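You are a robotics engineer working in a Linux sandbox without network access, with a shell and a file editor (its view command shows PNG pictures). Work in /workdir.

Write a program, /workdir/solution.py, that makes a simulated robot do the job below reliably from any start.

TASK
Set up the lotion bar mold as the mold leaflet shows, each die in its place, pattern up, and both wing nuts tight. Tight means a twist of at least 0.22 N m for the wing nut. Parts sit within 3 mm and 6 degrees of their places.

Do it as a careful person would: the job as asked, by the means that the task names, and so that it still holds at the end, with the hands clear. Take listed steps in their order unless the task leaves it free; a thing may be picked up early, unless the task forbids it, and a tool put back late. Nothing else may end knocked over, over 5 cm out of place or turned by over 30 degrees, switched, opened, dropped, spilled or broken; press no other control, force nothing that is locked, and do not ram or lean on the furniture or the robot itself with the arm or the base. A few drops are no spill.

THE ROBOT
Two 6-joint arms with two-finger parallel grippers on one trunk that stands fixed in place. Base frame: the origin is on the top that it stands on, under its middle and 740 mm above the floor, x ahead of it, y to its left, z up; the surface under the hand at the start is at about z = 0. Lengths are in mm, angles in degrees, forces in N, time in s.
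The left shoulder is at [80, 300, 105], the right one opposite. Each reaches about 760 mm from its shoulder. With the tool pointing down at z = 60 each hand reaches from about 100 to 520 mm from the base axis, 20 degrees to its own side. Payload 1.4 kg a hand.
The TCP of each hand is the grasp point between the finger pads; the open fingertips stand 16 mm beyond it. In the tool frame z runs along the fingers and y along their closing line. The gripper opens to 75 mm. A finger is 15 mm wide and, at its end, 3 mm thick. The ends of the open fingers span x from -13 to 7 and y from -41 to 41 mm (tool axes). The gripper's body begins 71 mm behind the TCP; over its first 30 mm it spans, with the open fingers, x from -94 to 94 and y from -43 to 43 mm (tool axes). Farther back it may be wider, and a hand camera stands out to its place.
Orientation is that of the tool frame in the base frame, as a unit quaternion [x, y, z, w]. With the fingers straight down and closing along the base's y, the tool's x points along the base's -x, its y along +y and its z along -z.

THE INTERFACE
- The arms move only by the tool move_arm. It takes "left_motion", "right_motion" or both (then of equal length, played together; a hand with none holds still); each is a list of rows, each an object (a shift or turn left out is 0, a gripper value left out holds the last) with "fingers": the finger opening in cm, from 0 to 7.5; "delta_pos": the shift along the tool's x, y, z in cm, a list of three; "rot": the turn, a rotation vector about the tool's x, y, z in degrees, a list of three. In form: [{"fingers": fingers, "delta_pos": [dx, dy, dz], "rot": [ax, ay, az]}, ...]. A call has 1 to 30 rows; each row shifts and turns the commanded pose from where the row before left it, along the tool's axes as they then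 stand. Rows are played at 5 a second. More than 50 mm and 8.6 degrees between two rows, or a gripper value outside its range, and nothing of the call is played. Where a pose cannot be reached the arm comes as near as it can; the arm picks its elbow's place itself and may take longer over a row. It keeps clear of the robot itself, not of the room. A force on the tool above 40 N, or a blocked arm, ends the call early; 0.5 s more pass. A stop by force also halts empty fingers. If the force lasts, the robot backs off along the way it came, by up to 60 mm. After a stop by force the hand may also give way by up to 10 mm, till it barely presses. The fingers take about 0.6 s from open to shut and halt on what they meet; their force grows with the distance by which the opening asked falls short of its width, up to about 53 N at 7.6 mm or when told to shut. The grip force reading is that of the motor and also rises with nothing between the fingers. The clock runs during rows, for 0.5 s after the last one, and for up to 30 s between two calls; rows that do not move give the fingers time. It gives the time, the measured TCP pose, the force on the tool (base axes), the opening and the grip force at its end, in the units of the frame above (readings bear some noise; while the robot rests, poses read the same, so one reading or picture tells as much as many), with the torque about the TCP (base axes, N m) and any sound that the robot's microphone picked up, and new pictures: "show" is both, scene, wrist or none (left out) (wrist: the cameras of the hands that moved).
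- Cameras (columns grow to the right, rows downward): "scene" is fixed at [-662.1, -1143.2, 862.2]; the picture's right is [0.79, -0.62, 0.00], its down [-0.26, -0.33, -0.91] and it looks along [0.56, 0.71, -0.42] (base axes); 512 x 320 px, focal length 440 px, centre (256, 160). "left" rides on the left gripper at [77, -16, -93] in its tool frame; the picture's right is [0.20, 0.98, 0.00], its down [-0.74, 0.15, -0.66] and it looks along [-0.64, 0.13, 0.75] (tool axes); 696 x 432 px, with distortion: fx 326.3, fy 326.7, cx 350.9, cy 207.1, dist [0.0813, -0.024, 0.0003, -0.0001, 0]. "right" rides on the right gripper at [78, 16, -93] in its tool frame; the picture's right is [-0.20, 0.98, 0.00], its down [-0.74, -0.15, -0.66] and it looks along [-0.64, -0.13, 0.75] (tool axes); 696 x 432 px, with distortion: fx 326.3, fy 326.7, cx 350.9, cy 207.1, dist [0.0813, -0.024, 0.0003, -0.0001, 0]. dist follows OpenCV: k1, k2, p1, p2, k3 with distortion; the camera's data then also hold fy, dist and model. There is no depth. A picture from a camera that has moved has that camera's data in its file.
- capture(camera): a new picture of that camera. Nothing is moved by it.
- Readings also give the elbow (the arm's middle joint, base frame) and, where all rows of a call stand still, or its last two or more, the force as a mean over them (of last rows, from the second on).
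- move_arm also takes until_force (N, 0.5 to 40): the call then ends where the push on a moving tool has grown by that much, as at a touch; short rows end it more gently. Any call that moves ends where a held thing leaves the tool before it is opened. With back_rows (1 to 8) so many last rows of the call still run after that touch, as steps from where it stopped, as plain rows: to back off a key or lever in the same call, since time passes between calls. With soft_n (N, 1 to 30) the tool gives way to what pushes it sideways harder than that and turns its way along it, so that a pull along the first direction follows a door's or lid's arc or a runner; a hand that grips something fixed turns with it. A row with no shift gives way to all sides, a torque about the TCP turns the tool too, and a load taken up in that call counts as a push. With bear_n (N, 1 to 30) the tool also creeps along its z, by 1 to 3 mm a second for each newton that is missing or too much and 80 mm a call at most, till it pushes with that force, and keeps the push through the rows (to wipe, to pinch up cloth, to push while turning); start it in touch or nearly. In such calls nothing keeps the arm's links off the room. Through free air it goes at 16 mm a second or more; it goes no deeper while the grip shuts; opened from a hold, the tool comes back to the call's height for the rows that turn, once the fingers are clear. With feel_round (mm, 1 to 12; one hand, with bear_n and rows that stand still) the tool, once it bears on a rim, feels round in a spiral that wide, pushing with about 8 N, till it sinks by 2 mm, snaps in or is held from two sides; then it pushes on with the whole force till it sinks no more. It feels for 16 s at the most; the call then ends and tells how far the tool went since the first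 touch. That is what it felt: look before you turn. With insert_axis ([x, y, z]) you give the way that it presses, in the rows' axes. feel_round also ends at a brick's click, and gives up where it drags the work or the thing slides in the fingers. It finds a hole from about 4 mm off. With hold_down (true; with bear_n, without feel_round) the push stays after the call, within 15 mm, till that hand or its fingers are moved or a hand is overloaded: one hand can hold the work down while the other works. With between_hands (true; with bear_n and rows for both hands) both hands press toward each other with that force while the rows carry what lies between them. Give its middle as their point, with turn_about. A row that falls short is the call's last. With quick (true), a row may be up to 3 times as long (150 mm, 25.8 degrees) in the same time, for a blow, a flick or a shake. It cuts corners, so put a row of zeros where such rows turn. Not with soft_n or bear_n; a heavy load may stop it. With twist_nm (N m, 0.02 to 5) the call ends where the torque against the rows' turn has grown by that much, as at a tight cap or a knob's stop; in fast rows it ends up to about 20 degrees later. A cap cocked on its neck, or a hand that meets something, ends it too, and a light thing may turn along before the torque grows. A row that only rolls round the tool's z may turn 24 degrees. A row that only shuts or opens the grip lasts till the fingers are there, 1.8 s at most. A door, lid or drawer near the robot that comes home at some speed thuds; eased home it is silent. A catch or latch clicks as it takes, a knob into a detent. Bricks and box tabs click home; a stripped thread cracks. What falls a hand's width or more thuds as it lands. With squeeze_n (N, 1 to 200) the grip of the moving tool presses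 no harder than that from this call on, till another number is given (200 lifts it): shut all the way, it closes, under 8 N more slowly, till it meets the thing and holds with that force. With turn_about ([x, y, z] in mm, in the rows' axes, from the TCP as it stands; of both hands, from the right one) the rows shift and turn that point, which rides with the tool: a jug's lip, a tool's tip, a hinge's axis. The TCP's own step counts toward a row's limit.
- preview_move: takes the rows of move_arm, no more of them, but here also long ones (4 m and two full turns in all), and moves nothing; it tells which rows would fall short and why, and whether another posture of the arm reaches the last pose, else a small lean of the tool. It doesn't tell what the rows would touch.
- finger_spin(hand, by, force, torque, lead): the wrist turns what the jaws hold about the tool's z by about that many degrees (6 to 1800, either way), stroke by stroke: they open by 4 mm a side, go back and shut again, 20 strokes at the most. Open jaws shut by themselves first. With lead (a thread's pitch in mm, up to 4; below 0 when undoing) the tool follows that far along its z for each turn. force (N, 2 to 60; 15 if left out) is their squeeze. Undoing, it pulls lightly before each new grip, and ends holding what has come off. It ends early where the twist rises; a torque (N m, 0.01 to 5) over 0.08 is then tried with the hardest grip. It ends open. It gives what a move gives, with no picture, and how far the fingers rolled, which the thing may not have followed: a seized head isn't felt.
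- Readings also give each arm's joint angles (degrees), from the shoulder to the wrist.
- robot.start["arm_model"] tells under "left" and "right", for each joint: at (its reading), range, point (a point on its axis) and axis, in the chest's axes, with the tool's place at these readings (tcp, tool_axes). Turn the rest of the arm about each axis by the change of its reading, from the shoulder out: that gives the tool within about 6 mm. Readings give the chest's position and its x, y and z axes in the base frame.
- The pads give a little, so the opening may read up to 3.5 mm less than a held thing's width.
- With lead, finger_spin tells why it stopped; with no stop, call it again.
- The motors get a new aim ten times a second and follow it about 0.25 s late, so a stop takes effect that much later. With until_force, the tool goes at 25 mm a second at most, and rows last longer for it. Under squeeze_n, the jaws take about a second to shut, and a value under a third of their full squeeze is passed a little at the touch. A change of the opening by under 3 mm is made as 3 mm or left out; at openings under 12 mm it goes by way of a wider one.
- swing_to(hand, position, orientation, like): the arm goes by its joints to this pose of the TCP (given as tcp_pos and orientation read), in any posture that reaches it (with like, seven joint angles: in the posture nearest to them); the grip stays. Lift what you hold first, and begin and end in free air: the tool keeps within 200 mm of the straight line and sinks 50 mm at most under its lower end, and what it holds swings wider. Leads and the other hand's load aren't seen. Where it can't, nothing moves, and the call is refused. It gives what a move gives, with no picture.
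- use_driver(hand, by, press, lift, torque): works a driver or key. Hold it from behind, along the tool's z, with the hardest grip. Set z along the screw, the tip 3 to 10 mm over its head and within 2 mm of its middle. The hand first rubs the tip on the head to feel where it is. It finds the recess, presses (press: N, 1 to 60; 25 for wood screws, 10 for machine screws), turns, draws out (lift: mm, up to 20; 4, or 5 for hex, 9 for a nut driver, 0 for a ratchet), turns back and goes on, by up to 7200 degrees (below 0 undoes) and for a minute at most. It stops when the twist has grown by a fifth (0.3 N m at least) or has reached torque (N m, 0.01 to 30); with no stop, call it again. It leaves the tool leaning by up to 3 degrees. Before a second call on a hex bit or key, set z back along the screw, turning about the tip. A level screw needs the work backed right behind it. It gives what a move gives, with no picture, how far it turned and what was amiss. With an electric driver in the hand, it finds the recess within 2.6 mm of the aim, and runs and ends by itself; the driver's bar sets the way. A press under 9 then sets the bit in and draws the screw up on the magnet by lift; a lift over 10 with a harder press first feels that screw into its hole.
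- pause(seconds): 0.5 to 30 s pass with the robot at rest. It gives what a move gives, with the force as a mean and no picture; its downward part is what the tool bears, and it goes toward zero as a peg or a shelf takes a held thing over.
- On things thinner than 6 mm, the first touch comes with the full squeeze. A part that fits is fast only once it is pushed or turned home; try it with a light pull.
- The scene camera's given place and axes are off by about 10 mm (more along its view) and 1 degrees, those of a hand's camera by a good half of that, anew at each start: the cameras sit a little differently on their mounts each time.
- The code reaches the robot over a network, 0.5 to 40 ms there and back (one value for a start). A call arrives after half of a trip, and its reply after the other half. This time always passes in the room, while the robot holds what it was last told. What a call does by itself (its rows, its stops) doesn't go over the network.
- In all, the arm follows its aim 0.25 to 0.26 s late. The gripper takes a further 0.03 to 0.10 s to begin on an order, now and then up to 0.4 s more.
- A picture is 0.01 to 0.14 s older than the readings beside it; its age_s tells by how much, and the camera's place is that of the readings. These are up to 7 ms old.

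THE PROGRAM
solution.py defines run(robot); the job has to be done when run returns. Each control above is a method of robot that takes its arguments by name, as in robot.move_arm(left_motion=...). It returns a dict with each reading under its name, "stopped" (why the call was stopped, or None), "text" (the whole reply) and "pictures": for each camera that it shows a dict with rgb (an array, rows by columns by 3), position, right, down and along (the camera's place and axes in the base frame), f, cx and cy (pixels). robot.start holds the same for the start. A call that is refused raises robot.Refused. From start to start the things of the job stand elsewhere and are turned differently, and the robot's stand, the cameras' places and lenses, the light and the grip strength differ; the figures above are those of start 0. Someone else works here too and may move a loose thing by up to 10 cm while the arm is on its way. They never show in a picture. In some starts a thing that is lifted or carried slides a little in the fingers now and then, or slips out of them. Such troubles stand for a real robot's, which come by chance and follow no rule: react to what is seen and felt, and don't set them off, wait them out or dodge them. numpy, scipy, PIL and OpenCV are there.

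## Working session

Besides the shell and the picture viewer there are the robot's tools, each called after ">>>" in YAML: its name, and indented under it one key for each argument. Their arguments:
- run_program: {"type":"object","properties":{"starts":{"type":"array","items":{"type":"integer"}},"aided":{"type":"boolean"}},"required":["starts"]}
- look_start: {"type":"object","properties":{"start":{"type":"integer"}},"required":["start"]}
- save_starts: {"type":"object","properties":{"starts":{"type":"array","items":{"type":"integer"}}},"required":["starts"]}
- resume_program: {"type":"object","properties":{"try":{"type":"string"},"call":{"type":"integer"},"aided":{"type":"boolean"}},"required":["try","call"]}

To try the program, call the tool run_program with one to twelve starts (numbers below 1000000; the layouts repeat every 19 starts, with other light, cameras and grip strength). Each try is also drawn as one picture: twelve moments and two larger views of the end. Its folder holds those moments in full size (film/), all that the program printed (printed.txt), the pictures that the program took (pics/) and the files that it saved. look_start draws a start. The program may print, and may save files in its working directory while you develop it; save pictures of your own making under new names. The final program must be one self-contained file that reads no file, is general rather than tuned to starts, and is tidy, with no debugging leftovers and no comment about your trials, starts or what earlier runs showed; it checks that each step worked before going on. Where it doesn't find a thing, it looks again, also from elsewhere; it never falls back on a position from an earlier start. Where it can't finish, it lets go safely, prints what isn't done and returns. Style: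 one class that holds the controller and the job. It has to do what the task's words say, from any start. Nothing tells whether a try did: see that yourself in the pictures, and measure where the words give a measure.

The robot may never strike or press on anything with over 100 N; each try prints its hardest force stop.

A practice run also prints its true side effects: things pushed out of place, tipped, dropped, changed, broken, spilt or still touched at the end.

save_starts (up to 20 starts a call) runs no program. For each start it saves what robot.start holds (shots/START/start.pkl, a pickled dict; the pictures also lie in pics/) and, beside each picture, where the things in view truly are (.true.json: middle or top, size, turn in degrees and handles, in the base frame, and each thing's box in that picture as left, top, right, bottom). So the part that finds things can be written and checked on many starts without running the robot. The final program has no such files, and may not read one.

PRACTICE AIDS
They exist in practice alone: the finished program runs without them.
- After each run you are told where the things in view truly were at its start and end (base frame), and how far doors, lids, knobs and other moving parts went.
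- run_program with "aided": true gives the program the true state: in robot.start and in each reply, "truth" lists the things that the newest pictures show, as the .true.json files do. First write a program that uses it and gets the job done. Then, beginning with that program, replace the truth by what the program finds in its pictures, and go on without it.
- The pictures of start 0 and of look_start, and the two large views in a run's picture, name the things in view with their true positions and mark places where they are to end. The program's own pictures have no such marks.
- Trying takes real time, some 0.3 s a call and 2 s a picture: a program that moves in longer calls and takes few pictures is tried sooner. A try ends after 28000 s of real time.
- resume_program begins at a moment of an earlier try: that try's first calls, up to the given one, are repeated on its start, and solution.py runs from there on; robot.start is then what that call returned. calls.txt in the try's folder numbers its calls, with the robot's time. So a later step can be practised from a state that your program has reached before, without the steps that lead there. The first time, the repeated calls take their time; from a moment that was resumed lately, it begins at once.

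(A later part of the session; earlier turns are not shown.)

```bash
cd /workdir; cat runs/009_start20/dev.txt; for s in 22 21; do grep -v '^  ' runs/009_start$s/dev.txt; done
```

```text
Traceback (most recent call last):
  File "solution.py", line 806, in run
    job.get_bearings()
    ~~~~~~~~~~~~~~~~^^
  File "solution.py", line 755, in get_bearings
    self.find_mount(hand)
    ~~~~~~~~~~~~~~~^^^^^^
  File "solution.py", line 673, in find_mount
    nominal = reported_poses(self.reply, hand)[1]
              ~~~~~~~~~~~~~~^^^^^^^^^^^^^^^^^^
  File "solution.py", line 273, in reported_poses
    tool[:3, :3] = Rotation.from_quat(reply[hand + '_orientation']).as_matrix()
                                      ~~~~~^^^^^^^^^^^^^^^^^^^^^^^
KeyError: 'right_orientation'

Traceback (most recent call last):
KeyError: 'right_orientation'

Traceback (most recent call last):
KeyError: 'right_orientation'
```

```bash
cd /workdir && ls . src dev runs | head -120 && cat build.sh && cat src/a_geo.py
```

```text
.:
build.sh
dev
g.png
g2.png
pics
runs
shots
solution.py
src
start0

dev:
ba.py
cal.pkl
d1.py
dv.py
e1.py
e2.py
e3.py
e4.py
fing.pkl
fits.pkl
grid.py
hist.pkl
hook.py
kin.py
kin2.pkl
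kincal.pkl
lib0.py
mk.py
p1.py
p2.py
p3.py
p4.py
p5.py
p6.py
p7.py
plate1.pkl
t1.py
t10.py
t11.py
t2.py
t3.py
t4.py
t5.py
t6.py
t7.py
t8.py
t9.py
vz.py
x1.py

runs:
002_start1
003_start3
004_start3
005_start13
005_start3
005_start4
005_start8
006_start13
007_start19
007_start21
007_start26
008_start20
008_start22
008_start23
008_start24
008_start25
008_start27
008_start28
008_start29
008_start31
008_start32
008_start35
008_start36
009_start20
009_start21
009_start22

src:
a_geo.py
b_cam.py
c_fit.py
d_ctl.py
#!/bin/sh
cd /workdir; if [ -n "$1" ]; then cat src/[a-y]_*.py dev/hook.py "$@" > solution.py; else cat src/[a-z]_*.py > solution.py; fi; python3 -c "import solution"
"""Sets up the lotion bar mold: dies, walls, dividers, clamp frame and wing nuts.

The right hand brings the small parts within reach of the left hand, which assembles.
Everything is found with the hand cameras, by fitting box models to the pictures.
Poses are 4 x 4 matrices; lengths are in mm and angles in degrees.
"""
from itertools import product
from types import SimpleNamespace

import cv2
import numpy as np
from numpy.linalg import inv, norm
from scipy.optimize import least_squares
from scipy.spatial.transform import Rotation

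LEFT, RIGHT = 'left', 'right'


# ---------------------------------------------------------------- poses

def pose(x=0.0, y=0.0, z=0.0, yaw=0.0):
    c, s = np.cos(np.radians(yaw)), np.sin(np.radians(yaw))
    return np.array([[c, -s, 0, x], [s, c, 0, y], [0, 0, 1, z], [0, 0, 0, 1]])


def exp_pose(step):
    """The pose of a shift and a rotation vector."""
    T = np.eye(4)
    T[:3, :3] = cv2.Rodrigues(np.radians(np.array(step[3:], float)))[0]
    T[:3, 3] = step[:3]
    return T


def log_pose(T):
    return np.r_[T[:3, 3], Rotation.from_matrix(T[:3, :3]).as_rotvec(degrees=True)]


def tilt(x=0.0, y=0.0):
    return exp_pose([0, 0, 0, x, y, 0])


def apply(T, points):
    return np.asarray(points, float) @ T[:3, :3].T + T[:3, 3]


def yaw_of(T):
    return np.degrees(np.arctan2(T[1, 0], T[0, 0]))


def wrap(angle, period=360):
    return (angle + period / 2) % period - period / 2


def level(T, z=None):
    """The pose with its tilt taken out, and at height z if that is given."""
    return pose(T[0, 3], T[1, 3], T[2, 3] if z is None else z, yaw_of(T))


def apart(A, B):
    return norm(A[:2, 3] - B[:2, 3])


DOWN = np.diag([-1.0, 1.0, -1.0, 1.0])  # the tool with its fingers down, facing +x


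# ---------------------------------------------------------------- the arms

ARM_BASE = {LEFT: np.array([60.0, 300.0, 105.0]), RIGHT: np.array([60.0, -300.0, 105.0])}
MIRROR = {LEFT: -1, RIGHT: 1}
SHOULDER, UPPER_ARM, FOREARM, WRIST_LINK, ELBOW_BEND = 20.0, 264.0, 252.2, 74.2, np.radians(13.76)
WRIST_TO_TCP = np.array([44.4, 0.0, 166.0])
JOINT_MIN = np.array([-148.0, -88, 2, -88, 2, -118])
JOINT_MAX = np.array([173.0, 118, 175, 88, 178, 118])


def forward_kinematics(hand, joints):
    pan, lift, elbow, bend, swing, roll = np.radians(joints)
    side = MIRROR[hand]
    out = np.array([np.cos(pan), side * np.sin(pan), 0])
    across = np.array([-out[1], out[0], 0])

    def ray(angle):
        return np.sin(angle) * out + [0, 0, np.cos(angle)]

    total = lift + elbow + bend
    wrist = (ARM_BASE[hand] + SHOULDER * out + UPPER_ARM * ray(lift)
             + FOREARM * ray(lift + elbow - ELBOW_BEND) + WRIST_LINK * ray(total))
    z = np.sin(swing) * ray(total) + side * np.cos(swing) * across
    ahead = ray(total - np.pi / 2)
    x = -np.cos(roll) * ahead - side * np.sin(roll) * np.cross(z, ahead)
    T = np.eye(4)
    T[:3, :3] = np.c_[x, np.cross(z, x), z]
    T[:3, 3] = wrist + T[:3, :3] @ WRIST_TO_TCP
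    return T


def inverse_kinematics(hand, T):
    """Joint angles for a tool pose; beyond reach the elbow comes out straight."""
    side = MIRROR[hand]
    wrist = apply(T, -WRIST_TO_TCP) - ARM_BASE[hand]
    pan = np.arctan2(wrist[1], wrist[0])
    out = np.array([np.cos(pan), np.sin(pan), 0])
    x, z = T[:3, 0], T[:3, 2]
    total = np.arctan2(z @ out, z[2]) % (2 * np.pi)
    swing = np.arccos(np.clip(side * (z[1] * out[0] - z[0] * out[1]), -1, 1))
    r = norm(wrist[:2]) - SHOULDER - WRIST_LINK * np.sin(total)
    h = wrist[2] - WRIST_LINK * np.cos(total)
    fold = np.arccos(np.clip((r * r + h * h - UPPER_ARM ** 2 - FOREARM ** 2) / (2 * UPPER_ARM * FOREARM), -1, 1))
    lift = np.arctan2(r, h) - np.arctan2(FOREARM * np.sin(fold), UPPER_ARM + FOREARM * np.cos(fold))
    elbow = fold + ELBOW_BEND
    ahead = -np.cos(total) * out + [0, 0, np.sin(total)]
    roll = np.arctan2(np.cross(x, ahead) @ z, -ahead @ x)
    return np.degrees([side * pan, lift, elbow, total - lift - elbow, swing, side * roll])


def joint_margin(joints):
    """Degrees left to the nearest joint limit or to a stretched elbow."""
    return min((joints - JOINT_MIN).min(), (JOINT_MAX - joints).min(), joints[2] - 25)


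# How large an arm's errors may be: joint zeros, sag of two joints, height and tilt of its foot, camera mount.
ERROR_SPREAD = np.array([1.5, 1.5, 1.5, 2.5, 2, 2.5, 0.7, 0.7, 5, 0.5, 0.5, 0.4, 0.2, 0.5, 0.25, 0.25, 0.25])


def true_pose(hand, read, errors):
    """Where the tool is when its pose is read as `read`."""
    joints = inverse_kinematics(hand, read)
    upper = UPPER_ARM * np.sin(np.radians(joints[1])) - 60
    fore = FOREARM * np.sin(np.radians(joints[1] + joints[2]) - ELBOW_BEND) - 220
    sag = [0, errors[6] * (upper + 0.6 * fore) / 300, errors[7] * fore / 500, 0, 0, 0]
    foot = pose(*ARM_BASE[hand][:2]) @ exp_pose([0, 0, *errors[8:11], 0]) @ pose(*-ARM_BASE[hand][:2])
    return foot @ forward_kinematics(hand, joints + errors[:6] + sag) @ inv(forward_kinematics(hand, joints)) @ read


def motor_pose(hand, T, errors):
    """The pose to ask for so that the tool truly comes to T."""
    read = T
    for _ in range(3):
        read = T @ inv(true_pose(hand, read, errors)) @ read
    return read


def polar_pose(hand, azimuth, radius, z, pitch=0.0, roll=0.0):
    """A tool pose told from the foot of the arm; pitch tips the fingers outward."""
    return (pose(*ARM_BASE[hand][:2], 0, azimuth) @ pose(radius, 0, z) @ tilt(y=-pitch)
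            @ pose(yaw=roll) @ DOWN)


def bearing(hand, T):
    """Azimuth and radius of a pose, told from the foot of the arm."""
    x, y = T[:2, 3] - ARM_BASE[hand][:2]
    return np.degrees(np.arctan2(y, x)), np.hypot(x, y)
```

```bash
cd /workdir && cat src/b_cam.py && cat src/d_ctl.py
```

```text
# ---------------------------------------------------------------- pictures

# The outline of a finger in the tool frame, with y counted from its inner face.
FINGER_OUTLINE = np.array([[7.4, 22.48, -48], [7.13, 7.56, -11.67], [7.04, 2.73, 16.12],
                           [5.7, 0.19, 16.57], [-6.75, -0.36, 13.73], [-29.7, 0.9, -12.5]])
FINGER_WAIST = [[7.2, 7.6, -11.7], [7.2, 0, -11.7], [-29, 0, -11.7], [-22, 5, -11.7]]
FINGER_SOLIDS = [np.array(FINGER_WAIST + [[7.1, 0, 16.6], [7.1, 2.8, 16.2], [-7, 0, 14]]),
                 np.array(FINGER_WAIST + [[7.4, 24, -51], [7.4, 24, -65], [7.4, 0, -65], [-80, 0, -68], [-45, 1, -30]])]
GRIPPER_BODY = np.array(list(product([7], [-50, 50], [-55, -95])))


def project(view, points):
    """Pixels of points that are given in the camera's frame."""
    return points[..., :2] / np.maximum(points[..., 2:], 1) * view.focal + view.centre


def sample(image, pixels):
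    flat = pixels.reshape(len(pixels), -1, 2).astype(np.float32)
    values = cv2.remap(image, flat[..., 0], flat[..., 1], cv2.INTER_LINEAR, borderMode=cv2.BORDER_CONSTANT)
    return values.reshape(pixels.shape[:-1] + image.shape[2:])


def paint(image, pixels, value=1):
    """Fills the convex hull of some pixels."""
    corners = np.round(np.clip(pixels, -1e5, 1e5) * 16).astype(np.int32)
    cv2.fillConvexPoly(image, cv2.convexHull(corners), value, shift=4)


def develop(picture):
    """A picture without its distortion, in linear light."""
    focal = np.array([picture['f'], picture['fy']])
    centre = np.array([picture['cx'], picture['cy']]) - 0.5
    K = np.array([[focal[0], 0, centre[0]], [0, focal[1], centre[1]], [0, 0, 1]])
    rows, columns = picture['rgb'].shape[:2]
    maps = cv2.initUndistortRectifyMap(K, np.array(picture['dist'], float), None, K, (columns, rows), cv2.CV_32FC1)
    light = ((picture['rgb'] / 255) ** 2.2).astype(np.float32)
    light = np.maximum(cv2.GaussianBlur(cv2.remap(light, *maps, cv2.INTER_CUBIC), (0, 0), 0.7), 0)
    inside = (maps[0] > 3) & (maps[0] < columns - 4) & (maps[1] > 3) & (maps[1] < rows - 4)
    return SimpleNamespace(focal=focal, centre=centre, light=light, clear=inside.astype(np.float32), members={})


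def mask_gripper(view, mount, gap):
    """Strikes the fingers and the gripper's body from the usable pixels."""
    covered = np.zeros(view.clear.shape, np.uint8)
    solids = [(solid + [0, gap / 2, 0]) * [1, side, 1] for solid in FINGER_SOLIDS for side in (-1, 1)]
    for solid in solids + [GRIPPER_BODY]:
        paint(covered, project(view, apply(inv(mount), solid)))
    view.clear *= 1 - cv2.dilate(covered, np.ones((7, 7)))


def find_edges(view, pixels, normals, reach, member=None, plain=None):
    """Looks along the normals for the edge that leads out of the pixels of `member`.

    Where `plain` is set any edge will do. Gives the distance to each edge and a weight, which is 0 where there is none.
    """
    steps = np.arange(-reach - 3, reach + 3.1, 0.5)
    line = pixels[:, None] + steps[:, None] * normals[:, None]
    along = normals[:, None, ::-1] * [-1.2, 1.2]
    light = sum(sample(view.light, line + k * along) for k in (-1, 0, 1)) / 3
    slope = np.zeros(line.shape[:2])
    slope[:, 1:-1] = norm(light[:, 2:] - light[:, :-2], axis=2)
    contrast = slope / (norm(light, axis=2) + 0.01)
    peak = (slope >= np.roll(slope, 1, 1)) & (slope > np.roll(slope, -1, 1)) & (abs(steps) <= reach)
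    score = peak * (contrast > 0.05) * np.minimum(contrast / 0.15, 1) * (sample(view.clear, line) > 0.99)
    if member is not None:
        share = sum(sample(member, line + k * along) for k in (-1, 0, 1)) / 3
        drop = sum(np.roll(share, k, 1) - np.roll(share, -k, 1) for k in (3, 4, 5)) / 3
        score *= np.where(plain[:, None], 0.7, drop * (drop > 0.25))
    best = (score * np.exp(-(steps / reach) ** 2)).argmax(1).clip(1, len(steps) - 2)
    rows = np.arange(len(pixels))
    before, top, after = (slope[rows, best + k] for k in (-1, 0, 1))
    fine = 0.25 * (before - after) / np.minimum(before - 2 * top + after, -1e-9)
    return steps[best] + fine.clip(-0.5, 0.5), score[rows, best]


def image_motion(view, T, points, directions):
    """Pixels and edge normals of model points, and how a small move of the model shifts them."""
    seen = apply(T, points)
    pixels = project(view, seen)
    normals = project(view, apply(T, points + 0.1 * directions[0])) - pixels
    normals = normals[:, ::-1] * [-1, 1] / (norm(normals, axis=1, keepdims=True) + 1e-12)
    outward = project(view, apply(T, points + 0.1 * directions[1])) - pixels
    normals *= np.sign((normals * outward).sum(1, keepdims=True))
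    scaled = normals * view.focal
    gradient = np.c_[scaled, -(scaled * seen[:, :2]).sum(1) / seen[:, 2]] / seen[:, 2:] @ T[:3, :3]
    return pixels, normals, np.c_[gradient, np.radians(np.cross(points, gradient))]


def fit_mount(view, nominal, gap):
    """The camera's true pose in the tool frame, from the outline of the open fingers."""
    points, tangents = [], []
    for side in (-1, 1):
        corners = (FINGER_OUTLINE + [0, gap / 2, 0]) * [1, side, 1]
        for a, b, count in zip(corners, corners[1:], (16, 12, 2, 6, 14)):
            points += [a + t * (b - a) for t in np.linspace(0, 1, count + 2)[1:-1]]
            tangents += [side * (b - a) / norm(b - a)] * count
    points, tangents = np.array(points), np.array(tangents)
    directions = np.array([tangents, np.cross(tangents, nominal[:3, 3] - points) / 100])
    normals = image_motion(view, inv(nominal), points, directions)[1]
    shade = np.log(cv2.GaussianBlur(view.light.max(2), (0, 0), 1) + 0.002)
    shifts = np.array(list(product(range(-14, 15), range(-14, 15), range(-24, 25, 2))), float)
    pixels = project(view, apply(inv(nominal), points) + shifts[:, None])
    step = (sample(shade, pixels + 3 * normals) - sample(shade, pixels - 3 * normals)).clip(-0.8, 0.8).mean(1)
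    T = exp_pose([*shifts[step.argmax()], 0, 0, 0]) @ inv(nominal)
    stiffness = np.diag(1 / np.array([5, 4, 6, 0.5, 0.5, 0.5]) ** 2)
    for reach in (6, 4, 3, 3, 2, 2, 2):
        pixels, normals, J = image_motion(view, T, points, directions)
        offset, weight = find_edges(view, pixels, normals, reach)
        weight *= sample(shade, pixels + 3 * normals) > sample(shade, pixels - 3 * normals)
        weight /= (1 + (offset / (0.2 * reach)) ** 2) * 0.4 ** 2
        T = T @ exp_pose(np.linalg.solve(J.T * weight @ J + stiffness,
                                         J.T @ (weight * offset) - stiffness @ log_pose(nominal @ T)))
    return inv(T), np.mean((weight > 0) & (abs(offset) < 0.7))


def reported_poses(reply, hand):
    """The tool's pose as it is read, and the camera's pose in the tool frame as it is told."""
    tool = np.eye(4)
    tool[:3, :3] = Rotation.from_quat(reply[hand + '_orientation']).as_matrix()
    tool[:3, 3] = reply[hand + '_tcp_pos']
    if hand not in reply.get('pictures', {}):
        return tool, None
    picture = reply['pictures'][hand]
    camera = np.eye(4)
    camera[:3, :3] = Rotation.from_matrix(np.c_[picture['right'], picture['down'], picture['along']]).as_matrix()
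    camera[:3, 3] = picture['position']
    return tool, inv(tool) @ camera


# ---------------------------------------------------------------- the job

OPEN = 75.0
LOOSE = [30, 30, 20, 4, 4, 8]  # how far a part may be from its guess before the arm is calibrated
LYING = [20, 20, 3, 0.7, 0.7, 8]  # and after, when it rests on something level
# Where the hands look about from: azimuth, radius, height and pitch.
LOOKOUTS = {LEFT: [(-30, 240, 170, 7), (-65, 190, 170, 7), (-30, 150, 170, 9), (35, 150, 170, 9), (35, 250, 170, 7)],
            RIGHT: [(5, 240, 170, 7), (10, 150, 170, 9), (50, 160, 170, 9), (40, 270, 170, 7)]}
WORKSPACE = (70, -420), (490, 680)


class MoldJob:
    """Drives the arms and builds the mold. RuntimeError stands for a step that cannot be done."""

    def __init__(self, robot):
        self.robot = robot
        self.reply = robot.start
        hands = LEFT, RIGHT
        self.aim = {hand: reported_poses(self.reply, hand)[0] for hand in hands}  # as the motors count it
        self.errors = {hand: np.zeros(len(ERROR_SPREAD)) for hand in hands}
        self.sightings = {hand: [] for hand in hands}
        self.surveys = {hand: [] for hand in hands}
        self.held = {hand: None for hand in hands}  # (model, its pose in the tool frame)
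        self.mount, self.cast = {}, {}
        self.plate = None
        self.placed = []  # (model, its pose in the plate's frame)

    # ------------------------------------------------------------ moving

    def tool(self, hand):
        return true_pose(hand, reported_poses(self.reply, hand)[0], self.errors[hand])

    def aimed(self, hand):
        return true_pose(hand, self.aim[hand], self.errors[hand])

    def gap(self, hand):
        return self.reply[hand + '_finger_gap']

    def joints_for(self, hand, T):
        return inverse_kinematics(hand, motor_pose(hand, T, self.errors[hand]))

    def reaches(self, hand, T, margin=2):
        return joint_margin(self.joints_for(hand, T)) > margin

    def leaned(self, hand, T):
        """The pose, with the fingers tipped outward as far as it takes to reach it."""
        pivot = pose(*T[:3, 3], bearing(hand, T)[0])
        for pitch in range(0, 45, 2):
            tipped = pivot @ tilt(y=-pitch) @ inv(pivot) @ T
            if self.reaches(hand, tipped):
                return tipped
        raise RuntimeError(f'the {hand} hand cannot reach {T[:3, 3].round()}')

    def play(self, hand, motor_poses, fingers=None, **options):
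        """Runs through the poses, one a row. Tells whether all of them were played."""
        for first in range(0, len(motor_poses), 30):
            path = [self.aim[hand]] + motor_poses[first:first + 30]
            steps = [log_pose(inv(a) @ b).round(5) for a, b in zip(path, path[1:])]
            grip = {} if fingers is None else {'fingers': float(np.clip(fingers, 0, OPEN)) / 10}
            rows = [{'delta_pos': (step[:3] / 10).tolist(), 'rot': step[3:].tolist(), **grip} for step in steps]
            self.reply = self.robot.move_arm(**{hand + '_motion': rows}, **options)
            if self.reply['stopped'] or any(key.startswith(hand + ' hand') for key in self.reply):
                self.aim[hand] = reported_poses(self.reply, hand)[0]
                return False
            self.aim[hand] = path[-1]
        return True

    def straight(self, hand, *targets, step=20.0, **options):
        """Goes in straight lines through the targets, by `step` mm a row."""
        path = [self.aim[hand]]
        for target in targets:
            start, end = path[-1], motor_pose(hand, target, self.errors[hand])
            change = log_pose(inv(start) @ end)
            count = int(max(norm(change[:3]) / step, norm(change[3:]) / min(step, 7))) + 1
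            path += [start @ exp_pose(change * k / count) for k in range(1, count + 1)]
        return self.play(hand, path[1:], **options)

    def swing(self, hand, target, **options):
        """Goes to the target by the joints, which keeps the wrist's roll within its range."""
        start, end = inverse_kinematics(hand, self.aim[hand]), self.joints_for(hand, target)
        change = abs(end - start)
        count = int(max((change[0] + change[5] + change[4] + abs((end - start)[1:4].sum())) / 7.5,
                        (change[0] + change[1] + change[2]) / 5)) + 1
        return self.play(hand, [forward_kinematics(hand, start + (end - start) * k / count)
                                for k in range(1, count + 1)], **options)

    def travel(self, hand, target, fingers=None):
        """Goes up, across and down to the target, above the studs and whatever else stands about."""
        hanging = 17.0
        if self.held[hand]:
            model, grip = self.held[hand]
            hanging = max(hanging, apply(grip, model.corners)[:, 2].max())
        height = hanging + (100 if hand == LEFT else 75)

        def above(T):
            return self.leaned(hand, pose(z=max(0, height - T[2, 3])) @ T)

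        for _ in range(3):
            here = self.aimed(hand)
            done = here[2, 3] > height - 3 or self.straight(hand, above(here), step=25)
            done = done and self.swing(hand, above(target), fingers=fingers)
            if done and (target[2, 3] >= height or self.straight(hand, target, step=25)):
                return
        raise RuntimeError(f'the {hand} hand is blocked on its way')

    def settle(self, hand, target, within=0.4):
        """Creeps to a nearby target till the readings agree with it. The tool must touch nothing."""
        for _ in range(4):
            miss = log_pose(inv(self.tool(hand)) @ target)
            if norm(miss[:3]) < within and norm(miss[3:]) < within:
                break
            self.aim[hand] = reported_poses(self.reply, hand)[0]
            self.straight(hand, target, target, step=10)

    def set_fingers(self, hand, opening, **options):
        self.play(hand, [self.aim[hand]] * 2, opening, **options)

    # ------------------------------------------------------------ looking

    def look(self, hand):
        self.reply = self.robot.capture(camera=hand)
        view = develop(self.reply['pictures'][hand])
        view.read = reported_poses(self.reply, hand)[0]
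        mask_gripper(view, self.mount[hand], self.gap(hand))
        if hand in self.cast:
            self.ready(hand, view)
        return view

    def ready(self, hand, view):
        """Gives a view its camera's pose and its colours, by the calibration as it stands."""
        view.camera = self.camera(hand, view.read, self.errors[hand])
        if not hasattr(view, 'colours'):
            view.colours = (log_colours(view) - self.cast[hand]).astype(np.float32)
        return view

    def camera(self, hand, read, errors):
        return true_pose(hand, read, errors) @ exp_pose(errors[11:]) @ self.mount[hand]

    def find_mount(self, hand):
        for lookout in LOOKOUTS[hand]:
            self.travel(hand, self.leaned(hand, polar_pose(hand, *lookout)), OPEN)
            self.reply = self.robot.capture(camera=hand)
            nominal = reported_poses(self.reply, hand)[1]
            self.mount[hand], quality = fit_mount(develop(self.reply['pictures'][hand]), nominal, self.gap(hand))
            if quality > 0.7:
                return
        raise RuntimeError(f'the {hand} camera does not show the fingers')

    def survey(self, hand, turn=0):
        """Looks over this hand's side of the table, from lookouts that are turned by `turn`."""
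        views = []
        for azimuth, *rest in LOOKOUTS[hand]:
            self.travel(hand, self.leaned(hand, polar_pose(hand, azimuth + turn, *rest)), OPEN)
            views.append(self.look(hand))
        self.cast.setdefault(hand, table_colour(views))
        self.surveys[hand] = [self.ready(hand, view) for view in views]

    def candidates(self, view, model, z, region=WORKSPACE, spread=LYING):
        """Good fits of a model that rests at about height z in the view."""
        fits = [settle_fit(view, model, guess, spread)
                for score, guess in detect(view, model, z, *region, most=5) if score > 0.4]
        return [found for found in fits if found.quality > 0.68 and found.seen > 0.45]

    def calibrate(self, hand):
        """Finds the arm's errors from all sightings of things that lay still at a known height."""
        sightings, count = self.sightings[hand], len(ERROR_SPREAD)
        keys = list(dict.fromkeys(sighting.key for sighting in sightings))
        first = [next(sighting.pose for sighting in sightings if sighting.key == key) for key in keys]
        floor = np.diag([0.4, 0.4, 0.4, 0.12, 0.12, 0.12]) ** 2
        weights = [np.linalg.cholesky(inv(inv(sighting.information + 1e-4 * np.eye(6)) + floor)).T for sighting in sightings]

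        def misses(x):
            places = {key: T @ pose(dx, dy, 0, turn) for key, T, (dx, dy, turn) in zip(keys, first, x[count:].reshape(-1, 3))}
            off = np.array([weight @ log_pose(inv(self.camera(hand, sighting.read, x[:count]) @ sighting.seen) @ places[sighting.key])
                            for weight, sighting in zip(weights, sightings)])
            return np.r_[(off / (1 + (off ** 2).sum(1, keepdims=True) / 25) ** 0.25).ravel(), x[:count] / ERROR_SPREAD]

        start = np.r_[self.errors[hand], np.zeros(3 * len(keys))]
        self.errors[hand] = least_squares(misses, start, max_nfev=20).x[:count]
        for view in self.surveys[hand]:
            self.ready(hand, view)

    def study(self, hand, models, z, stations):
        """Looks at things that lie together from several sides, and calibrates the arm on them."""
        for attempt in range(3):
            if attempt:
                self.survey(hand, 15 * (-1) ** attempt)
            found = [(fitted.quality * fitted.seen, fitted.pose) for view in self.surveys[hand]
                     for model in models for fitted in self.candidates(view, model, z, spread=LOOSE)]
            if not found:
                continue
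            places = np.array([T[:2, 3] for _, T in found])
            azimuth, radius = bearing(hand, pose(*np.median(places, axis=0)))
            batch, good = len(self.sightings[hand]), 0
            for turn, shift, *rest in stations:
                self.travel(hand, self.leaned(hand, polar_pose(hand, azimuth + turn, max(radius + shift, 150), *rest)))
                view = self.look(hand)
                before = len(self.sightings[hand])
                for model in models:
                    for fitted in self.candidates(view, model, z, spread=LOOSE)[:1]:
                        self.note(hand, (batch, model.name), view, model, fitted, z)
                if len(self.sightings[hand]) > before:
                    good += 1
                    self.calibrate(hand)
            if good >= len(stations) - 2 and good >= 2:
                return
        raise RuntimeError(f'the {hand} hand does not find the {models[0].name}')

    def note(self, hand, name, view, model, fitted, z):
        """Keeps a sighting; a thing that has been moved since counts as another thing."""
        key, T, information = (name, len(self.sightings[hand])), fitted.pose, fitted.information
        for earlier in self.sightings[hand]:
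            turn = wrap(yaw_of(T) - yaw_of(earlier.pose))
            if earlier.key[0] == name and apart(T, earlier.pose) < 25 and abs(wrap(turn, model.period)) < 8:
                key = earlier.key
                if abs(turn) > 90:
                    flip = np.diag([-1, -1, 1, -1, -1, 1])
                    T, information = T @ pose(yaw=180), flip @ information @ flip
                break
        self.sightings[hand].append(SimpleNamespace(key=key, read=view.read, seen=inv(view.camera) @ T,
                                                    information=information, pose=level(T, z)))

    def get_bearings(self):
        for hand in RIGHT, LEFT:
            self.find_mount(hand)
            self.survey(hand)
        self.study(RIGHT, list(DIES.values()), TRAY_TOP,
                   [(0, -20, 120, 0, 0), (15, 20, 80, 0, 70), (-15, 20, 80, 0, -70), (0, 10, 70, 0, 0), (0, -60, 120, 20, 0)])
        self.travel(RIGHT, polar_pose(RIGHT, 0, 250, 130))
        self.study(LEFT, [FRAME], RAIL_TOP, [(0, -60, 130, 6, 0), (0, -20, 90, 0, 30), (0, -10, 90, 0, -30)])
        self.study(LEFT, [PLATE], PLATE_TOP,
                   [(0, 0, 135, 0, 0), (0, -20, 125, 0, 80), (0, -20, 125, 0, -80), (0, -70, 170, 18, 0), (-15, 20, 120, 0, 30), (15, -40, 120, 0, -30)])
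```

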